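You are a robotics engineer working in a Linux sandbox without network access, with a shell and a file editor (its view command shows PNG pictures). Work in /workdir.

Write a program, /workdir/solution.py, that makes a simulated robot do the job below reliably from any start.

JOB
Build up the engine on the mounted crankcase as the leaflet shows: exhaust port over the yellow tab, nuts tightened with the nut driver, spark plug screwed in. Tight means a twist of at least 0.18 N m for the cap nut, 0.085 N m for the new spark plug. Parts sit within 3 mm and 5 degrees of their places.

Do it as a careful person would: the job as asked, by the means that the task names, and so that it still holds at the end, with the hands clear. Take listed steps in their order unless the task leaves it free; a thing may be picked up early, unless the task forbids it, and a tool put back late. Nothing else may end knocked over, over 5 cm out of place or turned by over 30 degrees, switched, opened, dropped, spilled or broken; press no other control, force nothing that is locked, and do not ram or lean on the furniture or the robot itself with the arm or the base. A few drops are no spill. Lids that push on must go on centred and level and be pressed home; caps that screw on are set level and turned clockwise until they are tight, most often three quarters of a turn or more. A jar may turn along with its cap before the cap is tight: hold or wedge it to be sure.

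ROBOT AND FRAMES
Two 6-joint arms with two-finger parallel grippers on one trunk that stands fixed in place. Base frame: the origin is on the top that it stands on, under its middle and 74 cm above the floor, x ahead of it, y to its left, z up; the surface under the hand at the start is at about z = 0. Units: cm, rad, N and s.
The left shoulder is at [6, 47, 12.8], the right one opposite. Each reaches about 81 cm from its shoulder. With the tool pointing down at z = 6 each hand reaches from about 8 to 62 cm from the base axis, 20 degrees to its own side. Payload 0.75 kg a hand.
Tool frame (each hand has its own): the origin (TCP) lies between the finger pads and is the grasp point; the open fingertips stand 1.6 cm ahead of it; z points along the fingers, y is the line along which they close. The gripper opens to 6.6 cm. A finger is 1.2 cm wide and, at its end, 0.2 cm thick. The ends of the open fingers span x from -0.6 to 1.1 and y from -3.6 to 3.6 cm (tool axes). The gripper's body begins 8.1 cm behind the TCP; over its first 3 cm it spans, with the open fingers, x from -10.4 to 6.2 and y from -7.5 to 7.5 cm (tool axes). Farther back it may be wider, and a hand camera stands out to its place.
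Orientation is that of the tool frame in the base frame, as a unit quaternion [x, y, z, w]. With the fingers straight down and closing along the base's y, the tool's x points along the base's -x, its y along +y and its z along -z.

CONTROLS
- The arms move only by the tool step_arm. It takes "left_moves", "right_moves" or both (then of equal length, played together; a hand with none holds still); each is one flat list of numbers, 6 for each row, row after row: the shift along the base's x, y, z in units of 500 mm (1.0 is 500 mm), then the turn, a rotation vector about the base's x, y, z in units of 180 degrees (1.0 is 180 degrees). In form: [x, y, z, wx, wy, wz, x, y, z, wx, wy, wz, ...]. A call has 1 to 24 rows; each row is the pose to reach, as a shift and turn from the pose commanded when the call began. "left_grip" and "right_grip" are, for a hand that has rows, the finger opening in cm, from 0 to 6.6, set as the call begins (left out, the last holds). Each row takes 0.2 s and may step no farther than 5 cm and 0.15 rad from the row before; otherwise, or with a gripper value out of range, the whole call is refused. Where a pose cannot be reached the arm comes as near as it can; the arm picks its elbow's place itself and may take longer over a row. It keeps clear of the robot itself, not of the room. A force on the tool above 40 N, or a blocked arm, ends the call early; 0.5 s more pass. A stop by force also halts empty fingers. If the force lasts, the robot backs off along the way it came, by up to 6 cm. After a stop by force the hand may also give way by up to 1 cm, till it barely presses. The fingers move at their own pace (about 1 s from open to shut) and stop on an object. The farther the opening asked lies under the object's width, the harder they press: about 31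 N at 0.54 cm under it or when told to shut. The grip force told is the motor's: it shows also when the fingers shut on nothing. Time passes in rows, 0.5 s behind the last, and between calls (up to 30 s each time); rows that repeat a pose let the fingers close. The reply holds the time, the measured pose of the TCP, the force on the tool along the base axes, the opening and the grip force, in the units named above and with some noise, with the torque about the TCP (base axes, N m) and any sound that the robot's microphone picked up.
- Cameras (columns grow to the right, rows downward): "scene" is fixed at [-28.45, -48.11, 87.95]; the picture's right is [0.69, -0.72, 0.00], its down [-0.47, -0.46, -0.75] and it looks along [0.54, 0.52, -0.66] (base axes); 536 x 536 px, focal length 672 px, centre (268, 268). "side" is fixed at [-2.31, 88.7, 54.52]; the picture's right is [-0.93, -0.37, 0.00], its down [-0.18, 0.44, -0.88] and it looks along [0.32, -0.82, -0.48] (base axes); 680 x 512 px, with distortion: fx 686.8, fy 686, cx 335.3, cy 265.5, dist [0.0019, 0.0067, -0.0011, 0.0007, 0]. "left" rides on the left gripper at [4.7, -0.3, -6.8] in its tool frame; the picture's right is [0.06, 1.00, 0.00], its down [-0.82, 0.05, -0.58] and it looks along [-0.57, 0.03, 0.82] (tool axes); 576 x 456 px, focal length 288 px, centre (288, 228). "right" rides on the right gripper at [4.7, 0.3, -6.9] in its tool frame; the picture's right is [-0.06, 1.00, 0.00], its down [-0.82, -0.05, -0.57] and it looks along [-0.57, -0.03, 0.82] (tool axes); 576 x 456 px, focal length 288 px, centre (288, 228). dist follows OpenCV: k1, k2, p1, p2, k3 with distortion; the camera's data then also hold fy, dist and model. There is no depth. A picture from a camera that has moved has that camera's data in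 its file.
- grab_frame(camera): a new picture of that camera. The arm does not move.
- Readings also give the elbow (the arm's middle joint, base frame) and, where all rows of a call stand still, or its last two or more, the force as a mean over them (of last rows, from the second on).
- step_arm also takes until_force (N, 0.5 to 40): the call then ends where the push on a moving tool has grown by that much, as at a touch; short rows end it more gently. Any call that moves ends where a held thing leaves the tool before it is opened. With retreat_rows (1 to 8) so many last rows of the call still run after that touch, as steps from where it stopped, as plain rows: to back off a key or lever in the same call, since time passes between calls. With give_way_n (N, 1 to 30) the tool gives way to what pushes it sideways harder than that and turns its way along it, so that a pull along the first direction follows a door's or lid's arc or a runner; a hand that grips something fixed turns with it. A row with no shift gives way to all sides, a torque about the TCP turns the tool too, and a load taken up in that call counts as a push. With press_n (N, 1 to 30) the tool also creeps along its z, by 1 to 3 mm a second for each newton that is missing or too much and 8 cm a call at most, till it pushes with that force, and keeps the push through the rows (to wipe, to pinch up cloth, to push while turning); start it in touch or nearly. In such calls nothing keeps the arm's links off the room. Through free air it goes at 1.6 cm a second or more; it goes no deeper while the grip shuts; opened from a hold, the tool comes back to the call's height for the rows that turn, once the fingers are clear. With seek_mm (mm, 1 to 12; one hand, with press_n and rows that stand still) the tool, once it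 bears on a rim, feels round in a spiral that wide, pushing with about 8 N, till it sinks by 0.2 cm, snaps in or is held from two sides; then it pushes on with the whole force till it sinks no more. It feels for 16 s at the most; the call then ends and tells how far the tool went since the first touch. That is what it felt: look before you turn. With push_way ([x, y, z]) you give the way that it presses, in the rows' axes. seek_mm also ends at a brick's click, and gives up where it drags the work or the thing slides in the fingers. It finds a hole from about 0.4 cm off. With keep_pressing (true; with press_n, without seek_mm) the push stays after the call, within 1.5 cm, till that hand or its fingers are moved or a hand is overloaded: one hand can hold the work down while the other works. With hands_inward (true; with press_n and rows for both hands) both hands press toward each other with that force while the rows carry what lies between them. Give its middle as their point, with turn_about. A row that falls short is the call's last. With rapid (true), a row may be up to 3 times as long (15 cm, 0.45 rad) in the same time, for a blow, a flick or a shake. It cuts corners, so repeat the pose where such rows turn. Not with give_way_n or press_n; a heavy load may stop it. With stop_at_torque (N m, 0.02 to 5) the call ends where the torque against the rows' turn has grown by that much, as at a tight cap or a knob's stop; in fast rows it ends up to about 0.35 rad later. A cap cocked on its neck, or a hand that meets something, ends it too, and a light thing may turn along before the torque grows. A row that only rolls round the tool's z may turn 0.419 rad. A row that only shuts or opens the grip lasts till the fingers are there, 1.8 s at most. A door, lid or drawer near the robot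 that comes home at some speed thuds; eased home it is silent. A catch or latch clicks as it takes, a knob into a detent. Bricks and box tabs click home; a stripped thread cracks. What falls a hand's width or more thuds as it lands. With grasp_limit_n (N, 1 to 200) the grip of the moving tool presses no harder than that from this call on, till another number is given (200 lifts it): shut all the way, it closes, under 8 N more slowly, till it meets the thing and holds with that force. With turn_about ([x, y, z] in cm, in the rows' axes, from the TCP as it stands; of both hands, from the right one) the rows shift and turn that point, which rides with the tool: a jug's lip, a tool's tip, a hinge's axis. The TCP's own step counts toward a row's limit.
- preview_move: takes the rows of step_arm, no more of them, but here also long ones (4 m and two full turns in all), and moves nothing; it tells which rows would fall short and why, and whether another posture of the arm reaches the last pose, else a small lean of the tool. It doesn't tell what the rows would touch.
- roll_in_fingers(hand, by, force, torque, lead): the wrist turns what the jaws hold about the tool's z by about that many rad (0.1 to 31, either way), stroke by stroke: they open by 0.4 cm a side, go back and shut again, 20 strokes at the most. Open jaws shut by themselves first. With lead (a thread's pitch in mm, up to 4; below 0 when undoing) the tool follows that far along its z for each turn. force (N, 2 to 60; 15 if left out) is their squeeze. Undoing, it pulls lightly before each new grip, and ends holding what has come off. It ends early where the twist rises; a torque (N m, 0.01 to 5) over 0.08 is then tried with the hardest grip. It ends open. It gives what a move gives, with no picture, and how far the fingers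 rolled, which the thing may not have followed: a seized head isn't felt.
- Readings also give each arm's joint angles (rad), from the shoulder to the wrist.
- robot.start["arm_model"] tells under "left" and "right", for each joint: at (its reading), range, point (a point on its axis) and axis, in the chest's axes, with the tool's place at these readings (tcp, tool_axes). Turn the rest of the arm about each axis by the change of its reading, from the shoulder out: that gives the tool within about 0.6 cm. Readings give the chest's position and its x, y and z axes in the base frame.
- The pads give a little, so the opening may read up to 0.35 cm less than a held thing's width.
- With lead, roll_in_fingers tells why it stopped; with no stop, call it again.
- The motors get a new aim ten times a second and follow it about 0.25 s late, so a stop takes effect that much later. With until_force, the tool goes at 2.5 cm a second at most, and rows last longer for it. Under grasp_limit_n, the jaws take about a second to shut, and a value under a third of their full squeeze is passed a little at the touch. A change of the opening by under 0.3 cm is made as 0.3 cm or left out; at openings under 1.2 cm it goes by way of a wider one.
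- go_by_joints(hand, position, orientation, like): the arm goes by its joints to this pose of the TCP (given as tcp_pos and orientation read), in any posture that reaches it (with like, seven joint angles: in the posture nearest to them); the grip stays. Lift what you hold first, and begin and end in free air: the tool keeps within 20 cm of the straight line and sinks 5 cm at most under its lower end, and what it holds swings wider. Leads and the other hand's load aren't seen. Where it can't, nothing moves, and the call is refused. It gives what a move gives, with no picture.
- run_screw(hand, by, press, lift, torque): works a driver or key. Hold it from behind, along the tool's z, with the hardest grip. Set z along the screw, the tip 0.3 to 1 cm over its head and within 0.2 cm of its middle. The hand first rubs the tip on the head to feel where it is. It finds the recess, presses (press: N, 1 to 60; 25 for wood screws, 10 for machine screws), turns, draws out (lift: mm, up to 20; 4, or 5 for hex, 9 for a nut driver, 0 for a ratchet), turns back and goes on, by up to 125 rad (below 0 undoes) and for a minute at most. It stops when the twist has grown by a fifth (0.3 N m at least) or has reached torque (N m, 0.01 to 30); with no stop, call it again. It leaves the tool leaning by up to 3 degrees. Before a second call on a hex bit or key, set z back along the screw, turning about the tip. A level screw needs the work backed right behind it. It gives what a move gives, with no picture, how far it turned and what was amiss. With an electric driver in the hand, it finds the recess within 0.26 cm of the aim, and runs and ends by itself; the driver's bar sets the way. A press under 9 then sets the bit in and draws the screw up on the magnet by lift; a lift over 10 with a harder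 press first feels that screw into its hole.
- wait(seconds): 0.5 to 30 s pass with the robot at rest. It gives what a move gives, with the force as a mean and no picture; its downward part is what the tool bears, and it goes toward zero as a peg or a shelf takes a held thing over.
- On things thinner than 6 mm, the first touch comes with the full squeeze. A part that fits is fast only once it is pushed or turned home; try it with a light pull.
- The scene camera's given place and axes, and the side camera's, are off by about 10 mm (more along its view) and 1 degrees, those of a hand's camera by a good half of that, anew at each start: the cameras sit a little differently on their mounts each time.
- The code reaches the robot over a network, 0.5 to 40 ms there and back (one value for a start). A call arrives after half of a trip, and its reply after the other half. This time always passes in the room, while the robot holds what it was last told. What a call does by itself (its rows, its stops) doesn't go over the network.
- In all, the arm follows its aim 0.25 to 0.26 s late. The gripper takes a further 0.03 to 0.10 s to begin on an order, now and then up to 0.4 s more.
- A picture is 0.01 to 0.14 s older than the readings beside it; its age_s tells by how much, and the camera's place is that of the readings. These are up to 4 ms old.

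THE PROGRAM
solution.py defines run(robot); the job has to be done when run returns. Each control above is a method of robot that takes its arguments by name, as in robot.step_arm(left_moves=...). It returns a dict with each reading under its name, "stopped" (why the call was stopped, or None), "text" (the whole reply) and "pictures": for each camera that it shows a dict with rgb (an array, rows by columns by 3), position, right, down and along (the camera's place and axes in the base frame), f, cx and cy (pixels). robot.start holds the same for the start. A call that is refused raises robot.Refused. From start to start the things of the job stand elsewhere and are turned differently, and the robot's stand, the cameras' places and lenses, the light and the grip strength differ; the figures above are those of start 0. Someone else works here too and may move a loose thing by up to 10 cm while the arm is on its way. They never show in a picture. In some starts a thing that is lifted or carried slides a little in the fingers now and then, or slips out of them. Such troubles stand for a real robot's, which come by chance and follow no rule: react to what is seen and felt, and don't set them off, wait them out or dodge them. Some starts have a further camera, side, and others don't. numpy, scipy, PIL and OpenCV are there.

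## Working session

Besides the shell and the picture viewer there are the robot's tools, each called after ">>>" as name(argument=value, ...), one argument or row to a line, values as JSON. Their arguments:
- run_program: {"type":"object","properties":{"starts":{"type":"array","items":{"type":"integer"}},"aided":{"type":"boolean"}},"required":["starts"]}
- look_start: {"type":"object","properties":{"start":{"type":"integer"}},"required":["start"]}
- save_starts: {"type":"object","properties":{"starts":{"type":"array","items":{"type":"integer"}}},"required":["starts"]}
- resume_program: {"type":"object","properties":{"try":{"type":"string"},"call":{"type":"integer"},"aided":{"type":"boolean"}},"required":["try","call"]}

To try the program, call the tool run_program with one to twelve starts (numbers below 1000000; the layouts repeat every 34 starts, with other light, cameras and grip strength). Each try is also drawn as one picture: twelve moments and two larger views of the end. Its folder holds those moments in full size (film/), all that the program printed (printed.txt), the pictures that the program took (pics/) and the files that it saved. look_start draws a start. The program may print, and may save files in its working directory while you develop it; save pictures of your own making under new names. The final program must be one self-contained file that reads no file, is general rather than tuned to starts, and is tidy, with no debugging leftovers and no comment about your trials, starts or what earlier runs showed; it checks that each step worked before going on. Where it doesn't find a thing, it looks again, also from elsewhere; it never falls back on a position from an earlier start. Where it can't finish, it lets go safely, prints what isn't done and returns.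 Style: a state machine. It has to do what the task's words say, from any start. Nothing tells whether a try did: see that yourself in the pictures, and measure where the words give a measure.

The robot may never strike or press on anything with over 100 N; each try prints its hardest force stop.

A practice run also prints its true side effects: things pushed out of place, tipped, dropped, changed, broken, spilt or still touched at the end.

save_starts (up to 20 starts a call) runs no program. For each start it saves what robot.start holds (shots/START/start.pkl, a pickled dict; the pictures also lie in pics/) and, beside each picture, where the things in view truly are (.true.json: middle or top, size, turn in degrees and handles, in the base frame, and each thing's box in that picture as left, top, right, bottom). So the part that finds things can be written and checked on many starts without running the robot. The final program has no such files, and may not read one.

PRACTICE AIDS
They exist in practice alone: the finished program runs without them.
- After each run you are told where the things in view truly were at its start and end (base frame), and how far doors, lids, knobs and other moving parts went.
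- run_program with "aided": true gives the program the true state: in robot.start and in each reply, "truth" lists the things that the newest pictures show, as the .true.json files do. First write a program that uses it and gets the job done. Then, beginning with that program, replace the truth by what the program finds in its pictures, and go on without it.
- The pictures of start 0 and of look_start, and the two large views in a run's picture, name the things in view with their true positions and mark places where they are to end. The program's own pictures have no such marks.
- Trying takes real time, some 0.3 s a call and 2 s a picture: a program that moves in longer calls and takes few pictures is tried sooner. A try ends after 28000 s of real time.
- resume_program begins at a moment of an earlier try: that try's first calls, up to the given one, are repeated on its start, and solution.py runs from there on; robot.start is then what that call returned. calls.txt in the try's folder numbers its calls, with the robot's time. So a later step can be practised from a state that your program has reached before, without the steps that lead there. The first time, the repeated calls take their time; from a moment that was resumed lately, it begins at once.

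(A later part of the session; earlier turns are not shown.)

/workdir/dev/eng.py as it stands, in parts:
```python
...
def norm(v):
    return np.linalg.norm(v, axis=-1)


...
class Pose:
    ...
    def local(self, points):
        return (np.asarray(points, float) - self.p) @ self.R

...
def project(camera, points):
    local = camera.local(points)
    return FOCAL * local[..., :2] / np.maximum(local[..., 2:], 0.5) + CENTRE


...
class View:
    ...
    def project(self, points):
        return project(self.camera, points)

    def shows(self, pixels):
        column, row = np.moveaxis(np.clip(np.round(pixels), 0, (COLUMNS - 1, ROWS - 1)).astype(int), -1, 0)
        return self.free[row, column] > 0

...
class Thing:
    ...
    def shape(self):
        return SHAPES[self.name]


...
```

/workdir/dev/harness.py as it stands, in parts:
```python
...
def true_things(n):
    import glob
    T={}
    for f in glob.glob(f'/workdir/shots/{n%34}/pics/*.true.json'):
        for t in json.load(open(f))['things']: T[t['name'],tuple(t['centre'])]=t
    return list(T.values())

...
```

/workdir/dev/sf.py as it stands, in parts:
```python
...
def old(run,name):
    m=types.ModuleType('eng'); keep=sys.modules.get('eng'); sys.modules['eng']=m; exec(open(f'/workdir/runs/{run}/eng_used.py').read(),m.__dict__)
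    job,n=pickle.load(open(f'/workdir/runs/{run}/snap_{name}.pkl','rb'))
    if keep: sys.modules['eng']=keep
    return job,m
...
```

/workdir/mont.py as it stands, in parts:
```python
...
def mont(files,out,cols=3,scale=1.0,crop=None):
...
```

```bash
cd /workdir; cat build.py dev/harness.py dev/x1.py dev/x2.py dev/x3.py dev/sf.py solution.py mont.py
```

```text
import glob,sys
def source(): return ''.join(open(f).read() for f in sorted(glob.glob('/workdir/src/[a-z]_*.py')))
if __name__=='__main__':
    open('/workdir/dev/eng.py','w').write(source())
    if 'final' in sys.argv: open('/workdir/solution.py','w').write(source())
"""development harness: call counting, tracing, snapshots"""
import sys,os,pickle,time,importlib.util,traceback,json,gzip
import numpy as np
np.set_printoptions(suppress=True,linewidth=200,precision=2)
sys.path[:0]=['/workdir','/workdir/dev']
class Proxy:
    def __init__(s,robot,n=0): s._r=robot; s.start=robot.start; s.Refused=robot.Refused; s.n=n; s.truth={}; s.t=robot.start.get('time',0); s.f=open('log.txt','w'); s.note(robot.start); s.t0=time.time()
    def note(s,o):
        s.t=o.get('time',s.t)
        if o.get('truth'): s.last_truth=o['truth']
    def __getattr__(s,name):
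        fn=getattr(s._r,name)
        def call(**a):
            s.n+=1; o=fn(**a); s.note(o)
            if name not in('step_arm','grab_frame','go_by_joints') or o.get('stopped') or 'press_n' in a:
                extra=[l for l in o['text'].split('\n') if not l.startswith(('left','right','chest','time'))]
                s.trace('  >',name,{k:v for k,v in a.items() if 'moves' not in k},'|',o.get('stopped'),'|',' '.join(extra)[:400])
            elif 'sound' in o['text']: s.trace('  > sound',[l for l in o['text'].split('\n') if 'sound' in l])
            return o
        return call
    def trace(s,*a):
        print('[%d %.0fs]'%(s.n,s.t),*[round(float(x),3) if isinstance(x,(float,np.floating)) else x for x in a],file=s.f,flush=True)
def load_module():
    import build,types
    m=types.ModuleType('eng'); sys.modules['eng']=m; src=build.source(); open('eng_used.py','w').write(src); exec(compile(src,os.path.abspath('eng_used.py'),'exec'),m.__dict__); return m
def snapshot(job,rob,name):
    for a in job.arms: a.robot=None
    try: pickle.dump((job,rob.n),open(f'snap_{name}.pkl','wb'))
    finally:
        for a in job.arms: a.robot=rob
    rob.trace('SNAP',name,'call',rob.n,'real %.0f'%(time.time()-rob.t0))
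def restore(robot,path):
    job,n=pickle.load(open(path,'rb')); rob=Proxy(robot,n)
    for a in job.arms: a.robot=rob
    return job,rob
def start_number(): return int(os.getcwd().split('start')[-1].split('_')[0].split('/')[0])
def true_things(n):
    import glob
    T={}
    for f in glob.glob(f'/workdir/shots/{n%34}/pics/*.true.json'):
        for t in json.load(open(f))['things']: T[t['name'],tuple(t['centre'])]=t
    return list(T.values())

def record_moves(E):
    """log each play for the friction model"""
    play=E.Arm.play; f=open('moves.pkl','wb')
    def p(s,aims,grip=None,**o):
        q0=s.q.copy(); a0=s.ideal_joints(s.aim); r=play(s,aims,grip,**o)
        pickle.dump(dict(side=s.side,n=s.robot.n,q0=q0,a0=a0,aims=np.array([s.ideal_joints(a) for a in aims]),q=s.q.copy(),stop=r,opt=o,grip=grip,width=s.width,force=s.force,moment=s.reply[s.side+'_moment']),f); f.flush(); return r
    E.Arm.play=p
from harness import *
def from_truth(E,job,T,n):
    DEG=E.DEG; seen=set()
    for t in T:
        key=(t['name'],round(t['centre'][0]),round(t['centre'][1]))
        if key in seen: continue
        seen.add(key)
        nm=t['name']; p=E.upright(np.r_[t['centre'][:2],t['foot_top_z'][0]],t['yaw']*DEG); sz=np.array(t['size'])
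        if 'base gasket' in nm: job.parts[0].pose=p
        elif 'barrel' in nm: job.parts[1].pose=p@E.upright((0,.55,0),np.pi/2)
        elif 'head gasket' in nm: job.parts[2].pose=p
        elif 'cylinder head' in nm: job.parts[3].pose=p
        else:
            th=E.Thing(nm,None,[((-sz[0]/2,-sz[1]/2,0),(sz[0]/2,sz[1]/2,t['foot_top_z'][1]-t['foot_top_z'][0]))]); th.pose=p; th.truth=t
            if 'rest' in nm: th.boxes=[((-8.5,-4,0),(8.5,4,.6))]
            if 'plug' in nm: th.boxes=[((-2.9,-2.9,0),(2.9,2.9,1.9))]
            if 'leaflet' in nm: th.pose=p@E.Pose((0,-9.65,0),E.turn(-33*DEG*E.X)); th.boxes=[((-21,0,0),(21,15,32))]
            job.others.append(th)
    job.crankcase.pose=E.upright(np.r_[pickle.load(open('/workdir/dev/crank.pkl','rb'))[n%34],0])
def run(robot):
    E=load_module(); rob=Proxy(robot); E.trace=rob.trace; record_moves(E); job=E.Job(rob); n=start_number()
    T=list(true_things(n)); g=E.Arm.look
    def look(s):
        v=g(s); T.extend(t for t in getattr(rob,'last_truth',[]) if not any(u['name']==t['name'] and abs(u['centre'][0]-t['centre'][0])+abs(u['centre'][1]-t['centre'][1])<1 for u in T)); return v
    E.Arm.look=look
    rob.trace('miss',job.survey()); E.Arm.look=g
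    from_truth(E,job,T,n)
    best=max((E.fit_outline(job.views,E.crankcase_outline,job.crankcase.pose.moved((dx,dy,0)),E.vec(1,1,0,0,0,.1),(10,7,4,2)) for dx in(-1,0,1) for dy in(-1,0,1)),key=lambda r:r[1])
    job.crankcase.pose=best[0]; rob.trace(best[0].p,best[1])
    snapshot(job,rob,'survey')
    job.measure_crankcase(); snapshot(job,rob,'crank')
    for k,part in enumerate(job.parts):
        arm,grasp,seat=job.take_part(part); snapshot(job,rob,f'took{k}')
        job.set_part(arm,part,grasp,seat); snapshot(job,rob,f'set{k}')
    closeups(E,job,rob); snapshot(job,rob,'close')
def closeups(E,job,rob):
    job.close={}
    for th in job.others:
        if not any(k in th.name for k in('nut','plug')) or 'stand' in th.name: continue
        pt=th.pose((0,0,.7 if 'driver' not in th.name else 7)); arm=job.arms[int(pt[1]<0)]; out=np.arctan2(*(pt-arm.shoulder)[1::-1]); L=job.close[th]=[]
        for yaw,pit in((0,(15,25,0)),(80,(-15,0)),(-80,(-15,0))):
            try: L.append(job.look_at(arm,pt,out+yaw*E.DEG,distance=12 if 'driver' not in th.name else 16,pitches=pit if 'driver' not in th.name else(-35,-25,-15)))
            except E.Trouble as t: rob.trace(th.name,t)
"""nut physics"""
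from harness import *
import types
def transfer(E,robot,run,name):
    m=types.ModuleType('eng'); sys.modules['eng']=m; exec(open(f'/workdir/runs/{run}/eng_used.py').read(),m.__dict__)
    old,n=pickle.load(open(f'/workdir/runs/{run}/snap_{name}.pkl','rb')); sys.modules['eng']=E
    rob=Proxy(robot,n); P=lambda p:E.Pose(p.p,p.R); job=E.Job.__new__(E.Job); job.arms=[]
    for o in old.arms:
        a=E.Arm.__new__(E.Arm); a.__dict__.update({k:(P(v) if isinstance(v,m.Pose) else v) for k,v in o.__dict__.items()}); a.robot=rob; a.friction=E.FRICTION_LAG.copy(); job.arms.append(a)
    job.views=[]; job.finger_views=[]; job.parts=E.make_parts(); job.others=[]
    job.crankcase=E.Thing('crankcase',E.CRANKCASE_BOXES+E.STUD_BOXES); job.crankcase.pose=P(old.crankcase.pose); job.seen_by={k:P(v) for k,v in old.seen_by.items()}
    for p,o in zip(job.parts,old.parts): p.pose=P(o.pose)
    for o in old.others:
        t=E.Thing({'new spark plug':'spark plug','teal nut driver':'nut driver'}.get(o.name,o.name),o.boxes); t.pose=P(o.pose).moved((-.18,-.18,0)); job.others.append(t)
        if 'peg' in o.name: t.boxes=[((-8.5,-5,0),(8.5,5,1.6))]
    return job,rob
def tr(rob,key):
    return [(t['centre'],t['yaw'],t['foot_top_z']) for t in rob.last_truth if key in t['name'] and t['centre'][2]>12]
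def pick_nut(E,job,rob,arm,nut,pitches=(0,-12,-24,-36)):
    vec,DEG,Z=E.vec,E.DEG,E.Z
    out=np.arctan2(*(nut.pose.p-arm.shoulder)[1::-1])
    v=job.look_at(arm,nut.pose((0,0,.7)),out,distance=12)
    f=max((E.fit_outline([v],nut.shape,nut.pose.moved((dx,dy,0)),vec(.2,.2,.03,0,0,.1),(5,3,2)) for dx in(-.15,0,.15) for dy in(-.15,0,.15)),key=lambda f:f.count)
    nut.pose=f.pose; rob.trace('nut',f.pose.p,f.share,[n.pose.p for n in job.others if n.name=='cap nut']); room=job.room(nut)
    c=[]
    for k,pitch in E.itertools.product(range(6),pitches):
        tool=E.hand_at(nut.pose((0,0,.45)),nut.pose.yaw+k*np.pi/3,pitch*DEG); g=room.gaps(arm,tool,3.0)
        if g[0]>.3 and g[1]>1: c.append((abs(pitch)+E.strain(arm,tool)+abs(E.wrap(nut.pose.yaw+k*np.pi/3-out)),tool))
    tool=min(c,key=lambda x:x[0])[1]; grasp=tool.inv()@nut.pose
    job.travel(arm,tool.raised(3),3.0); v2=arm.look()
    f=E.fit_outline([v,v2],nut.shape,nut.pose,vec(.2,.2,.1,0,0,.1),(6,4,3,2)); nut.pose=f.pose; rob.trace('nut',f.pose.p,f.share)
    arm.descend(nut.pose@grasp.inv(),E.vec(E.TIP_X,0,E.TIP_Z),[1.2,.4,0],.1)
    arm.set_grip(0,200); rob.trace('width',arm.width); grasp=arm.tool.inv()@nut.pose
    arm.glide(arm.tool.raised(4),1.0)
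    return job.grasp_seen(arm,nut,grasp)
def over_stud(E,job,rob,arm,nut,grasp,k,aside=0):
    vec,DEG,Z=E.vec,E.DEG,E.Z
    top=job.seen_by[arm.side](np.r_[E.STUDS[k],E.STUD_TOP]); out=np.arctan2(*(top-arm.shoulder)[1::-1])
    c=[]
    for a in np.arange(0,360,5)*DEG:
        tool=E.upright(top,a)@grasp.inv(); c.append((abs(E.wrap(tool.yaw+np.pi-out-aside*DEG)),tool))
    tool=min(c,key=lambda x:x[0])[1]; seat=tool@grasp
    job.travel(arm,tool.raised(2.5),held=(nut,grasp)); grasp=job.grasp_seen(arm,nut,grasp)
    arm.descend(seat@grasp.inv(),grasp.p,[1.3,.5],.05)
    return seat,grasp
def run(robot):
    E=load_module(); job,rob=transfer(E,robot,'011_start10','set3'); E.trace=rob.trace; record_moves(E)
    vec,DEG,Z=E.vec,E.DEG,E.Z; arm=job.arms[1]
    nuts=sorted([t for t in job.others if t.name=='cap nut'],key=lambda t:t.pose.p[0]-100*(t.pose.p[1]>-30))
    for k,nut in zip((1,3),(nuts[3],nuts[0])):
        grasp=pick_nut(E,job,rob,arm,nut); seat,grasp=over_stud(E,job,rob,arm,nut,grasp,k,45)
        snapshot(job,rob,f'over{k}')
        def where(tag):
            m=seat.to(arm.tool@grasp); rob.trace(tag,m[:3],m[3:]/DEG,'F',arm.force,'M',arm.reply['right_moment'],'w',arm.width)
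        def see(tag):
            arm.look(); rob.trace(tag,'truth',tr(rob,'cap nut'))
        arm.press(-Z,4); where('pressed'); see('pressed')
        arm.press(-Z,5,seek_mm=3); where('sought'); see('sought')
        if k==1:
            for i in range(12):
                o=arm.call('roll_in_fingers',hand='right',by=3.0,force=15,torque=.06,lead=1.0); where('rolled'); see('rolled')
                if 'twist' in o['text'] or 'tight' in o['text']: break
        else:
            for i in range(6):
                c=(arm.tool@grasp).p; arm.play([E.Pose(c,E.turn(-.125*j*Z))@E.Pose(-c)@arm.aim for j in(1,2)],press_n=4,push_way=[0,0,-1],stop_at_torque=.1); where('turned')
                if i%3==2: see('turned')
            
        arm.aim=arm.ideal_pose(arm.q+arm.lag_band(arm.q).mean(0)); arm.set_grip(2.4)
        arm.glide(arm.tool.raised(4),1.0); arm.anchor(); see('left'); nut.pose=seat.raised(-.8)
        snapshot(job,rob,f'nut{k}')
"""nut, driver and plug physics"""
from harness import *
from x2 import transfer
def run(robot):
    E=load_module(); job,rob=transfer(E,robot,'011_start10','set3'); E.trace=T=rob.trace; record_moves(E)
    vec,DEG,Z,Pose,upright,norm=E.vec,E.DEG,E.Z,E.Pose,E.upright,E.norm; arm=job.arms[1]; base=job.seen_by['right']; head=job.parts[3]; head.pose=base@upright(E.HEAD_SEAT*Z)
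    nuts=sorted([t for t in job.others if t.name=='cap nut'],key=lambda t:t.pose.p[0]-100*(t.pose.p[1]>-30))
    drv=[t for t in job.others if t.name=='nut driver'][0]; stand=[t for t in job.others if 'stand' in t.name][0]
    TIP=vec(E.TIP_X,0,E.TIP_Z); SMALL=vec(.2,.03,.02,.003,.003,.01)
    def truth(key):
        return [(t['centre'],t['yaw'],t['foot_top_z']) for t in rob.last_truth if key in t['name'] and t['centre'][2]>12]
    def where(tag,seat,grasp):
        m=seat.to(arm.tool@grasp); T(tag,m[:3],m[3:]/DEG,'F',arm.force,'M',arm.reply['right_moment'],'w',arm.width,arm.reply['right_finger_force'])
    def see(tag,key='cap nut'):
        v=arm.look(); T(tag,'truth',truth(key),truth('driver')); return v
    def small_seen(th,grasp):
        v=arm.look(); f=max((E.fit_outline([v],th.shape,v.tool@Pose((dx,0,0))@grasp,SMALL,(6,4,2.5,2),v.tool.R) for dx in(0,-.15,.15)),key=lambda f:f.count)
        g=v.tool.inv()@f.pose; T('in hand',g.p-grasp.p,f.share); return g
    def pick_nut(nut):
        out=np.arctan2(*(nut.pose.p-arm.shoulder)[1::-1]); v=job.look_at(arm,nut.pose((0,0,.7)),out,distance=12)
        f=max((E.fit_outline([v],nut.shape,nut.pose.moved((dx,dy,0)),vec(.2,.2,.01,0,0,.1),(5,3,2)) for dx in(-.15,0,.15) for dy in(-.15,0,.15)),key=lambda f:f.count)
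        nut.pose=f.pose; room=job.room(nut); c=[]
        for k,pitch in E.itertools.product(range(6),(0,-12,-24,-36)):
            tool=E.hand_at(nut.pose((0,0,.45)),nut.pose.yaw+k*np.pi/3,pitch*DEG); g=room.gaps(arm,tool,3.0)
            if g[0]>.3 and g[1]>1: c.append((abs(pitch)+E.strain(arm,tool)+abs(E.wrap(nut.pose.yaw+k*np.pi/3-out)),tool))
        tool=min(c,key=lambda x:x[0])[1]; job.travel(arm,tool.raised(2.5),3.0)
        arm.descend(tool,TIP,[.9,0],.12); arm.set_grip(0,200); grasp=arm.tool.inv()@nut.pose
        arm.glide(arm.tool.raised(3),1.0); return small_seen(nut,grasp)
    def aligned(p,grasp,aside,yaws=np.arange(0,360,2)*DEG):
        out=np.arctan2(*(p-arm.shoulder)[1::-1])
        return min((upright(p,a) for a in yaws),key=lambda s:abs(E.wrap((s@grasp.inv()).yaw+np.pi-out-aside*DEG)))
    for k,nut in zip((1,0),(nuts[3],nuts[0])):
        grasp=pick_nut(nut); seat=aligned(base(np.r_[E.STUDS[k],E.STUD_TOP]),grasp,50)
        job.travel(arm,(seat@grasp.inv()).raised(2),held=(nut,grasp)); grasp=small_seen(nut,grasp)
        for attempt in range(3):
            arm.descend(seat@grasp.inv(),grasp.p,[.9,.35],.04); where('over',seat,grasp)
            arm.glide((seat@grasp.inv()).raised(-.5),.3,rest=1); where('down',seat,grasp); see('down')
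            arm.twist(seat.raised(-.5),grasp,30*DEG); where('twisted',seat,grasp); see('twisted'); seat=seat.moved(0*Z,-30*DEG*Z)
            if (arm.tool@grasp).p[2]<seat.p[2]-.13: break
            arm.glide((seat@grasp.inv()).raised(1.5),.6); grasp=small_seen(nut,grasp)
        if k==1: arm.twist(seat.raised(-.45),grasp,60*DEG); where('twisted',seat,grasp); seat=seat.moved(0*Z,-60*DEG*Z)
        arm.set_grip(2.4); where('opened',seat,grasp); arm.glide(arm.tool.raised(3),1.0); see('left'); nut.pose=seat.raised(-.25)
    snapshot(job,rob,'nuts')
    out=np.arctan2(*(drv.pose.p-arm.shoulder)[1::-1]); v=job.look_at(arm,drv.pose((0,0,8)),out,distance=16,pitches=(-25,-15))
    f=E.fit_outline([v],drv.shape,drv.pose,vec(.3,.3,.03,.01,.01,.1),(10,8,5,3,2)); T('driver',drv.pose.to(f.pose),f.share); drv.pose=f.pose
    tool=min((E.hand_at(drv.pose(7.0*Z),drv.pose.yaw+k*np.pi/3) for k in range(6)),key=lambda t:abs(E.wrap(t.yaw+np.pi-out)))
    job.travel(arm,tool.raised(8.5),5.0); arm.glide(tool,1.5); arm.settle(tool,TIP,.12); arm.set_grip(0,200); g0=arm.tool.inv()@drv.pose; T('w',arm.width)
    arm.glide(arm.tool.raised(4.5),.8); grasp=job.grasp_seen(arm,drv,g0,vec(.3,.1,.1,.03,.05,.03))
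    for k,nut in zip((1,0),(nuts[3],nuts[0])):
        top=base(np.r_[E.STUDS[k],E.STUD_TOP-.25]); seat=aligned(top,grasp,140,nut.pose.yaw+np.arange(6)*np.pi/3)
        job.travel(arm,(seat@grasp.inv()).raised(3.5),held=(drv,grasp)); grasp=job.grasp_seen(arm,drv,grasp,vec(.3,.1,.1,.03,.05,.03))
        arm.descend(seat@grasp.inv(),grasp.p,[2.4,1.75],.05); where('over',seat,grasp)
        arm.glide((seat@grasp.inv()).raised(.3),.3,rest=1); where('down',seat,grasp); see('down')
        arm.twist(seat.raised(.3),grasp,60*DEG,sink=.6); where('twisted',seat,grasp); see('twisted'); seat=seat.moved(0*Z,-60*DEG*Z)
        if (arm.tool@grasp).p[2]>seat.p[2]+.7:
            arm.press(-Z,5,seek_mm=3); where('sought',seat,grasp); see('sought')
        if (arm.tool@grasp).p[2]>seat.p[2]+.7: T('not on'); return
        seat.p[2]=(arm.tool@grasp).p[2]; snapshot(job,rob,f'on{k}')
        begin=seat.moved(0*Z,60*DEG*Z); left=180*DEG; total=60
        for stroke in range(16):
            stop=arm.twist(seat,grasp,left,step=.4,grip=0,wait=3 if stroke else 0,grasp_limit_n=12,stop_at_torque=.12); total+=left/DEG
            where(f'stroke {stroke} {total:.0f}',begin,grasp)
            if stop: break
            arm.twist(seat.moved(0*Z,-left*Z),grasp,-240*DEG,step=.4,grip=4.6,wait=2); seat=begin; left=240*DEG; where('back',begin,grasp)
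            if stroke%2==0: see('back')
        see('snug'); snapshot(job,rob,f'snug{k}')
        now=upright(seat.p,(arm.tool@grasp).yaw); arm.set_grip(0,200); where('hard',now,grasp)
        if abs(E.wrap(begin.yaw-now.yaw))>0 and arm.q[5]>0:
            arm.twist(now,grasp,-120*DEG,step=.4,grip=4.6,wait=2); now=now.moved(0*Z,120*DEG*Z); arm.set_grip(0,200); where('regripped',now,grasp)
        for i in range(30):
            arm.twist(now.moved(0*Z,-3*i*DEG*Z),grasp,3*DEG,rest=1); where(f'tighten {3*i+3}',now,grasp)
            if k==1 and abs(arm.torque)>.3: break
        see('tight'); at=upright(seat.p,(arm.tool@grasp).yaw); arm.twist(at,grasp,-2*DEG); arm.glide(arm.tool.raised(3),.6); where('off',at,grasp); see('off'); arm.anchor()
    snapshot(job,rob,'tight')
"""shape fitting on old snapshots"""
import sys,pickle,types,time,json,glob
sys.path[:0]=['/workdir','/workdir/dev']
import numpy as np
from mont import mont
np.set_printoptions(suppress=True,linewidth=220,precision=2)
def old(run,name):
    m=types.ModuleType('eng'); keep=sys.modules.get('eng'); sys.modules['eng']=m; exec(open(f'/workdir/runs/{run}/eng_used.py').read(),m.__dict__)
    job,n=pickle.load(open(f'/workdir/runs/{run}/snap_{name}.pkl','rb'))
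    if keep: sys.modules['eng']=keep
    return job,m
exec(''.join(open(f).read() for f in sorted(glob.glob('/workdir/src/[a-e]_*.py'))))
def draw(view,shape,pose,size=300,half=None,reach=2):
    pts,n,off,con=match_outline(view,shape,pose,reach)
    uv=view.project(pts); c=(uv.min(0)+uv.max(0))/2 if len(uv) else view.project(pose.p)
    half=half or ((uv.max(0)-uv.min(0)).max()*.6 if len(uv) else 50); scale=size/2/half
    M=np.array([[scale,0,scale*(half-c[0])],[0,scale,scale*(half-c[1])]])
    im=cv2.warpAffine(view.rgb[...,::-1],M,(size,size),flags=cv2.INTER_CUBIC)
    for p,o,k in zip(uv@M[:,:2].T+M[:,2],off,con):
        cv2.circle(im,tuple(int(x) for x in np.round(p*8)),8,(0,255,0) if abs(o)<1.2 and k>10 else (0,0,255),-1,cv2.LINE_AA,3)
    return im
def shape_fit(groups,make,par,spread,reaches=(4,3,2,2,2),psd=.15,axes=None):
    """groups: [[views,pose]]; the shape's parameters are shared"""
    names=list(par); p=np.array([par[k] for k in names],float); p0=p.copy(); first=[g[1] for g in groups]; G=len(groups)
    for reach in reaches:
        S=make(**dict(zip(names,p))); D=[]
        from scipy.spatial import cKDTree
        for e in np.eye(len(p)):
            T=make(**dict(zip(names,p+2e-4*e))); k=cKDTree(T.samples.reshape(-1,12)).query(S.samples.reshape(-1,12))[1]
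            d=(T.samples[k,0]-S.samples[:,0])/2e-4; t=S.samples[:,1]; d-=t*(d*t).sum(1)[:,None]; d[norm(d)>5]=0; D.append(d)
        tree=cKDTree(S.samples[:,0]); A=[];b=[];w=[]
        for gi,(views,pose) in enumerate(groups):
            for v in views:
                pts,n,off,con=match_outline(v,S,pose,reach)
                if not len(pts): continue
                k=tree.query(pose.local(pts))[1]; mv=np.einsum('ni,nij->nj',n,pixel_gradient(v.camera,pts))
                r=np.zeros((len(pts),6*G+len(p))); r[:,6*gi:6*gi+6]=np.c_[mv,np.cross(pts-pose.p,mv)]; r[:,6*G:]=np.array([(mv*(d[k]@pose.R.T)).sum(1) for d in D]).T
                A.append(r); b.append(off); w.append(np.clip((con-4)/12,0,1))
        A,b,w=map(np.concatenate,(A,b,w)); st=np.r_[np.tile(np.maximum(spread,1e-4)**-2.,G),np.ones(len(p))/psd**2]; x=np.zeros(A.shape[1])
        dr=np.r_[np.concatenate([f.to(g[1]) for f,g in zip(first,groups)]),p-p0]
        for sc in(reach,reach/2,reach/3,reach/4):
            ww=w/(1+((b-A@x)/sc)**2)**2; x=np.linalg.solve(A.T*ww@A+np.diag(st),A.T*ww@b-st*dr)
        for gi,g in enumerate(groups): g[1]=g[1].moved(x[6*gi:6*gi+3],x[6*gi+3:6*gi+6])
        p+=x[6*G:]
    par=dict(zip(names,p.round(3).tolist())); print('share',np.mean(w*(abs(b-A@x)<1.2)).round(2),par)
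    return make(**par)
def view_of(m,arm,f,width=6.6):
    pic=json.load(open(f+'.json')); pic['rgb']=cv2.imread(f+'.png')[...,::-1]; arm.width=width; return m.View(arm,pic)
import sys; sys.path.insert(0,"/workdir/dev")
from x3 import run
import sys, glob, numpy as np, cv2
def mont(files,out,cols=3,scale=1.0,crop=None):
    ims=[]
    for f in files:
        im=cv2.imread(f) if isinstance(f,str) else f
        if crop: im=im[crop[1]:crop[3],crop[0]:crop[2]]
        im=cv2.resize(im,None,fx=scale,fy=scale,interpolation=cv2.INTER_CUBIC)
        if isinstance(f,str): cv2.putText(im,f.split('/')[-1][:-4],(3,15),0,0.5,(0,0,255),1)
        ims.append(im)
    h=max(i.shape[0] for i in ims); w=max(i.shape[1] for i in ims)
    ims=[cv2.copyMakeBorder(i,0,h-i.shape[0],0,w-i.shape[1],0) for i in ims]
    while len(ims)%cols: ims.append(np.zeros_like(ims[0]))
    cv2.imwrite(out,np.vstack([np.hstack(ims[r:r+cols]) for r in range(0,len(ims),cols)]))
if __name__=='__main__':
    mont(sys.argv[4:],sys.argv[1],int(sys.argv[2]),float(sys.argv[3]))
```

```bash
cd /workdir; ls runs/011_start10 runs/015_start10 | head -60; cat > dev/u1.py <<'E'
from sf import *
job,m=old('011_start10','survey')
mont([v.rgb[...,::-1].copy() for v in job.views],'/workdir/view/a.png',4,0.8)
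E
cd dev; python3 u1.py; cat ../shots/10/pics/000_scene.true.json | head -c 2500
```

```text
runs/011_start10:
calls.txt
eng_used.py
film
film.png
log.txt
moves.pkl
pics
printed.txt
snap_close.pkl
snap_crank.pkl
snap_set0.pkl
snap_set1.pkl
snap_set2.pkl
snap_set3.pkl
snap_survey.pkl
snap_took0.pkl
snap_took1.pkl
snap_took2.pkl
snap_took3.pkl
solution.py

runs/015_start10:
calls.txt
eng_used.py
film
film.png
log.txt
moves.pkl
pics
printed.txt
snap_nuts.pkl
snap_on0.pkl
snap_on1.pkl
snap_snug0.pkl
snap_snug1.pkl
snap_tight.pkl
solution.py
{"time_s": 0.0, "things": [{"name": "green base gasket", "centre": [41.0, 25.4, 1.6], "size": [5.9, 5.9, 0.2], "yaw": -92.0, "tilt": 0, "foot_top_z": [1.5, 1.7], "box": [124, 442, 168, 487]}, {"name": "finned cylinder barrel", "centre": [39.6, -16.8, 2.7], "size": [6.0, 7.1, 5.4], "yaw": -148.0, "tilt": 0, "foot_top_z": [0.0, 5.4], "box": [156, 166, 208, 222]}, {"name": "copper head gasket", "centre": [40.6, 15.8, 1.6], "size": [5.9, 5.9, 0.2], "yaw": -92.0, "tilt": 0, "foot_top_z": [1.5, 1.7], "box": [134, 379, 177, 422]}, {"name": "cylinder head", "centre": [24.6, 8.3, 1.3], "size": [6.0, 6.0, 2.6], "yaw": -30.0, "tilt": 0, "foot_top_z": [0.0, 2.6], "box": [261, 337, 289, 378]}, {"name": "cap nut", "centre": [22.1, -3.9, 0.7], "size": [1.5, 1.3, 1.5], "yaw": 30.0, "tilt": 0, "foot_top_z": [0.0, 1.5], "box": [281, 280, 289, 290]}, {"name": "cap nut", "centre": [44.4, -4.7, 0.7], "size": [1.5, 1.3, 1.5], "yaw": 8.0, "tilt": 0, "foot_top_z": [0.0, 1.5], "box": [143, 265, 153, 275]}, {"name": "cap nut", "centre": [40.9, -0.8, 0.7], "size": [1.5, 1.3, 1.5], "yaw": -168.0, "tilt": 0, "foot_top_z": [0.0, 1.5], "box": [162, 291, 172, 300]}, {"name": "cap nut", "centre": [37.7, -40.4, 2.3], "size": [1.5, 1.3, 1.5], "yaw": 168.0, "tilt": 0, "foot_top_z":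 [1.6, 3.1], "box": [205, 63, 214, 74]}, {"name": "new spark plug", "centre": [21.7, -16.9, 1.0], "size": [2.2, 1.9, 5.8], "yaw": -122.0, "tilt": 90, "foot_top_z": [0.0, 1.9], "box": [277, 195, 308, 219]}, {"name": "gasket rest", "centre": [40.8, 20.6, 0.8], "size": [17.0, 8.0, 1.5], "yaw": -92.0, "tilt": 0, "foot_top_z": [0.0, 1.5], "box": [118, 373, 186, 492]}, {"name": "peg board", "centre": [38.4, -35.3, 1.0], "size": [17.0, 10.0, 2.0], "yaw": -89.0, "tilt": 0, "foot_top_z": [0.0, 2.0], "box": [174, 51, 236, 148]}, {"name": "engine leaflet", "centre": [59.7, -6.8, 13.3], "size": [42.0, 19.3, 26.5], "yaw": -83.0, "tilt": 0, "foot_top_z": [0.0, 26.5], "box": [0, 72, 118, 383]}, {"name": "teal nut driver", "centre": [33.9, -50.1, 8.5], "size": [3.0, 2.6, 13.8], "yaw": -87.0, "tilt": 0, "foot_top_z": [1.6, 15.4], "box": [227, 0, 243, 19]}]}
```

View /workdir/view/a.png

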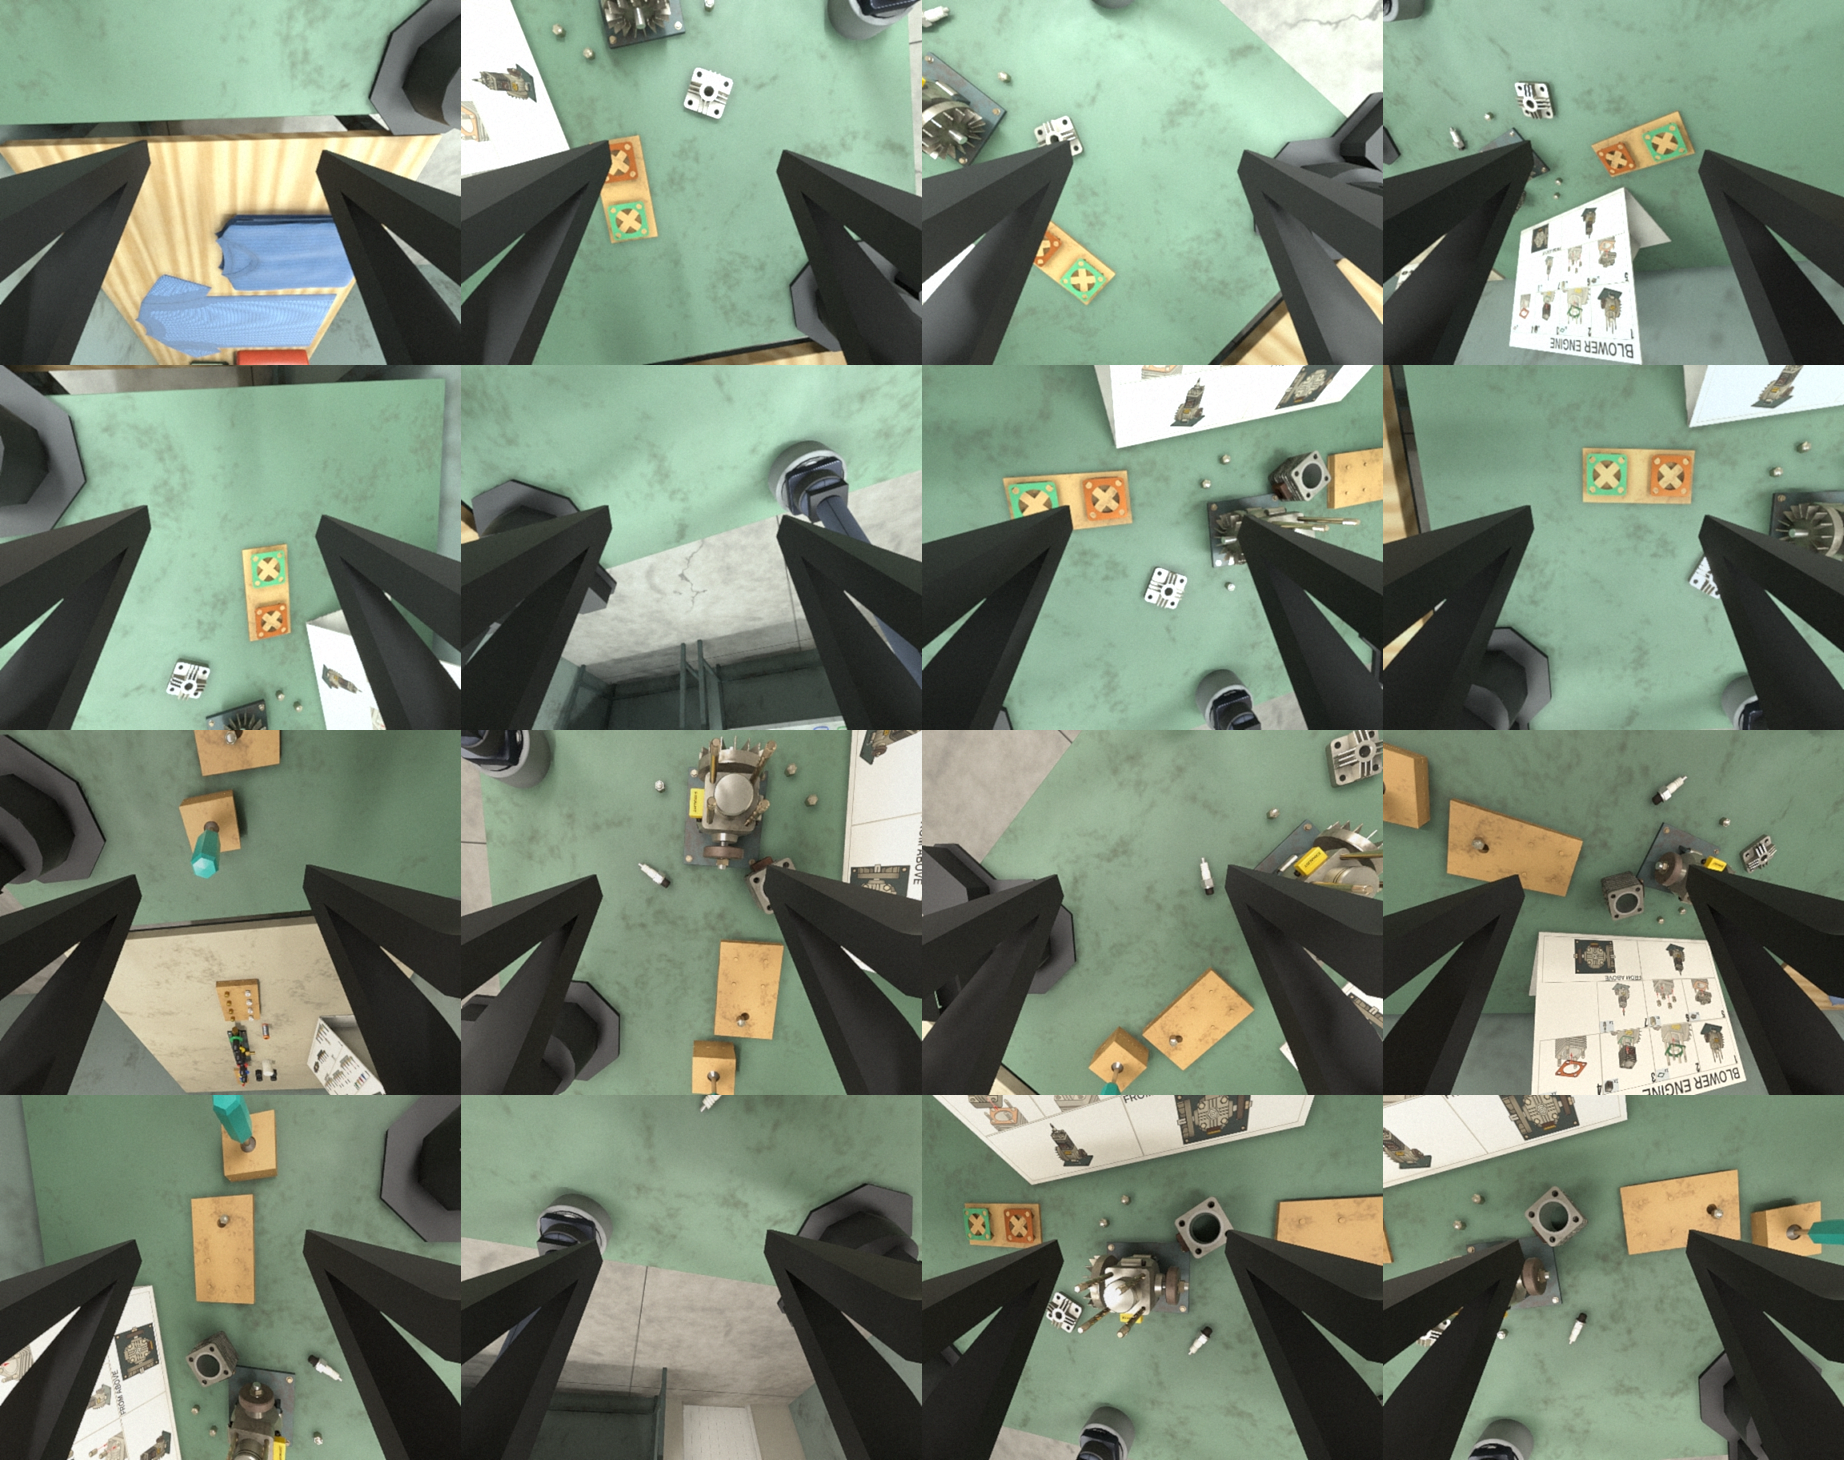

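View /workdir/start0/pics/000_scene.png

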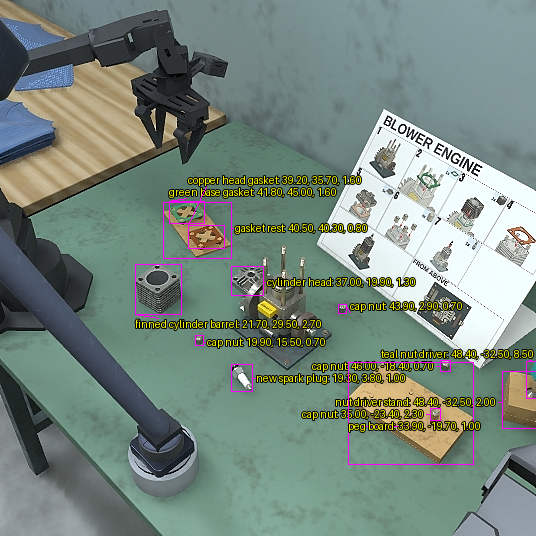

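```bash
cd /workdir/dev; cat > u2.py <<'E'
from sf import *
from harness import true_things
job,m=old('011_start10','survey')
xs=np.arange(-8,62,.5); ys=np.arange(-64,58,.5)
P=np.stack(np.meshgrid(xs,ys,indexing='ij'),-1); P=np.concatenate([P,np.ones(P.shape[:2]+(1,))],-1)
cnt=np.zeros(P.shape[:2]); per=[]
for v in job.views:
    s=v.shows(v.project(P))&(norm(P-v.camera.p)<58)&(v.camera.local(P)[...,2]>1); cnt+=s; per.append(s)
im=cv2.applyColorMap((np.minimum(cnt,7)*36).astype(np.uint8),cv2.COLORMAP_JET); im=cv2.resize(im,None,fx=5,fy=5,interpolation=0)
low=[]
for n in range(34):
    for t in true_things(n):
        if 'leaf' in t['name']: continue
        x,y=t['centre'][:2]; cv2.circle(im,(int((y+64)*10),int((x+8)*10)),3,(255,255,255) if 'cap' in t['name'] else (0,0,0),-1)
        c=cnt[int((x+8)*2),int((y+64)*2)]
        if c<3: low.append((n,t['name'][:10],x,y,int(c)))
cv2.imwrite('../view/a.png',im); print(len(low),sorted(set(low))[:60])
E
python3 u2.py; grep -n "left the tool" -B12 -A6 ../runs/011_start22/log.txt | cut -c1-220; grep -n "SNAP" ../runs/011_start10/log.txt
```

```text
0 []
63-[151 274s]    miss [ 0.05 -0.09  0.14] [-0.16 -0.14  0.13]
64-[151 274s]    miss [ 0.05 -0.09 -0.11] [-0.16 -0.14  0.13]
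65-[152 276s] width 5.83 9.6
66-[154 277s] in hand [-0.03 -0.02 -0.04] [-0.69  0.03 -0.09] 0.84 5.83 0
67-[154 277s] SNAP took2 call 154 real 552
68-[157 282s] in hand [ 0.01 -0.04 -0.  ] [0.39 0.48 0.14] 0.823 5.83 0
69-[158 283s]    miss [-0.11  0.07  1.01] [-1.41 -0.32  0.12]
70-[159 284s]    miss [ 0.05 -0.2   1.19] [-2.06 -0.56  0.05]
71-[160 285s]    miss [ 0.19 -0.15  1.12] [-1.9  -1.05  0.2 ]
72-[161 286s]    miss [0.02 0.1  1.06] [-1.12 -0.54 -0.14]
73-[162 287s]    miss [-0.   -0.24  1.05] [-2.03 -0.52 -0.02]
74-[162 287s]    miss [-0.   -0.24  0.25] [-2.03 -0.52 -0.02]
75:[163 288s]   > step_arm {} | stopped in row 2 (left hand): the held thing left the tool; the commanded pose is now the measured one | stopped in row 2 (left hand): the held thing left the tool; the commanded pose is n
76-[163 288s]    miss [0.02 0.01 0.21] [-1.36 -0.3   0.24]
77-[164 308s]   > step_arm {'press_n': 8, 'push_way': [-0.0, -0.0, -1.0], 'seek_mm': 5} | None | the left tool went since the first touch: [0.23, -0.67, -0.66]
78-[164 308s] sought -1.969 2.2 [-0.3   0.82] [1.11 0.47 0.91] [ 3.2 -8.4 14.1]
79-[165 308s] in hand [0.25 0.19 0.25] [13.91 -2.54  3.99] 0.412 0.0 -40
80-[166 314s] opened [-0.54  0.84  1.95]
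81-[168 317s] anchor [-0.02 -0.03 -0.34]
3:[46 68s] SNAP survey call 46 real 135
6:[68 116s] SNAP crank call 68 real 236
15:[81 156s] SNAP took0 call 81 real 299
32:[99 186s] SNAP set0 call 99 real 369
41:[111 202s] SNAP took1 call 111 real 398
56:[127 230s] SNAP set1 call 127 real 485
65:[139 247s] SNAP took2 call 139 real 515
76:[151 276s] SNAP set2 call 151 real 663
87:[166 297s] SNAP took3 call 166 real 701
102:[184 321s] SNAP set3 call 184 real 759
103:[251 444s] SNAP close call 251 real 965
```

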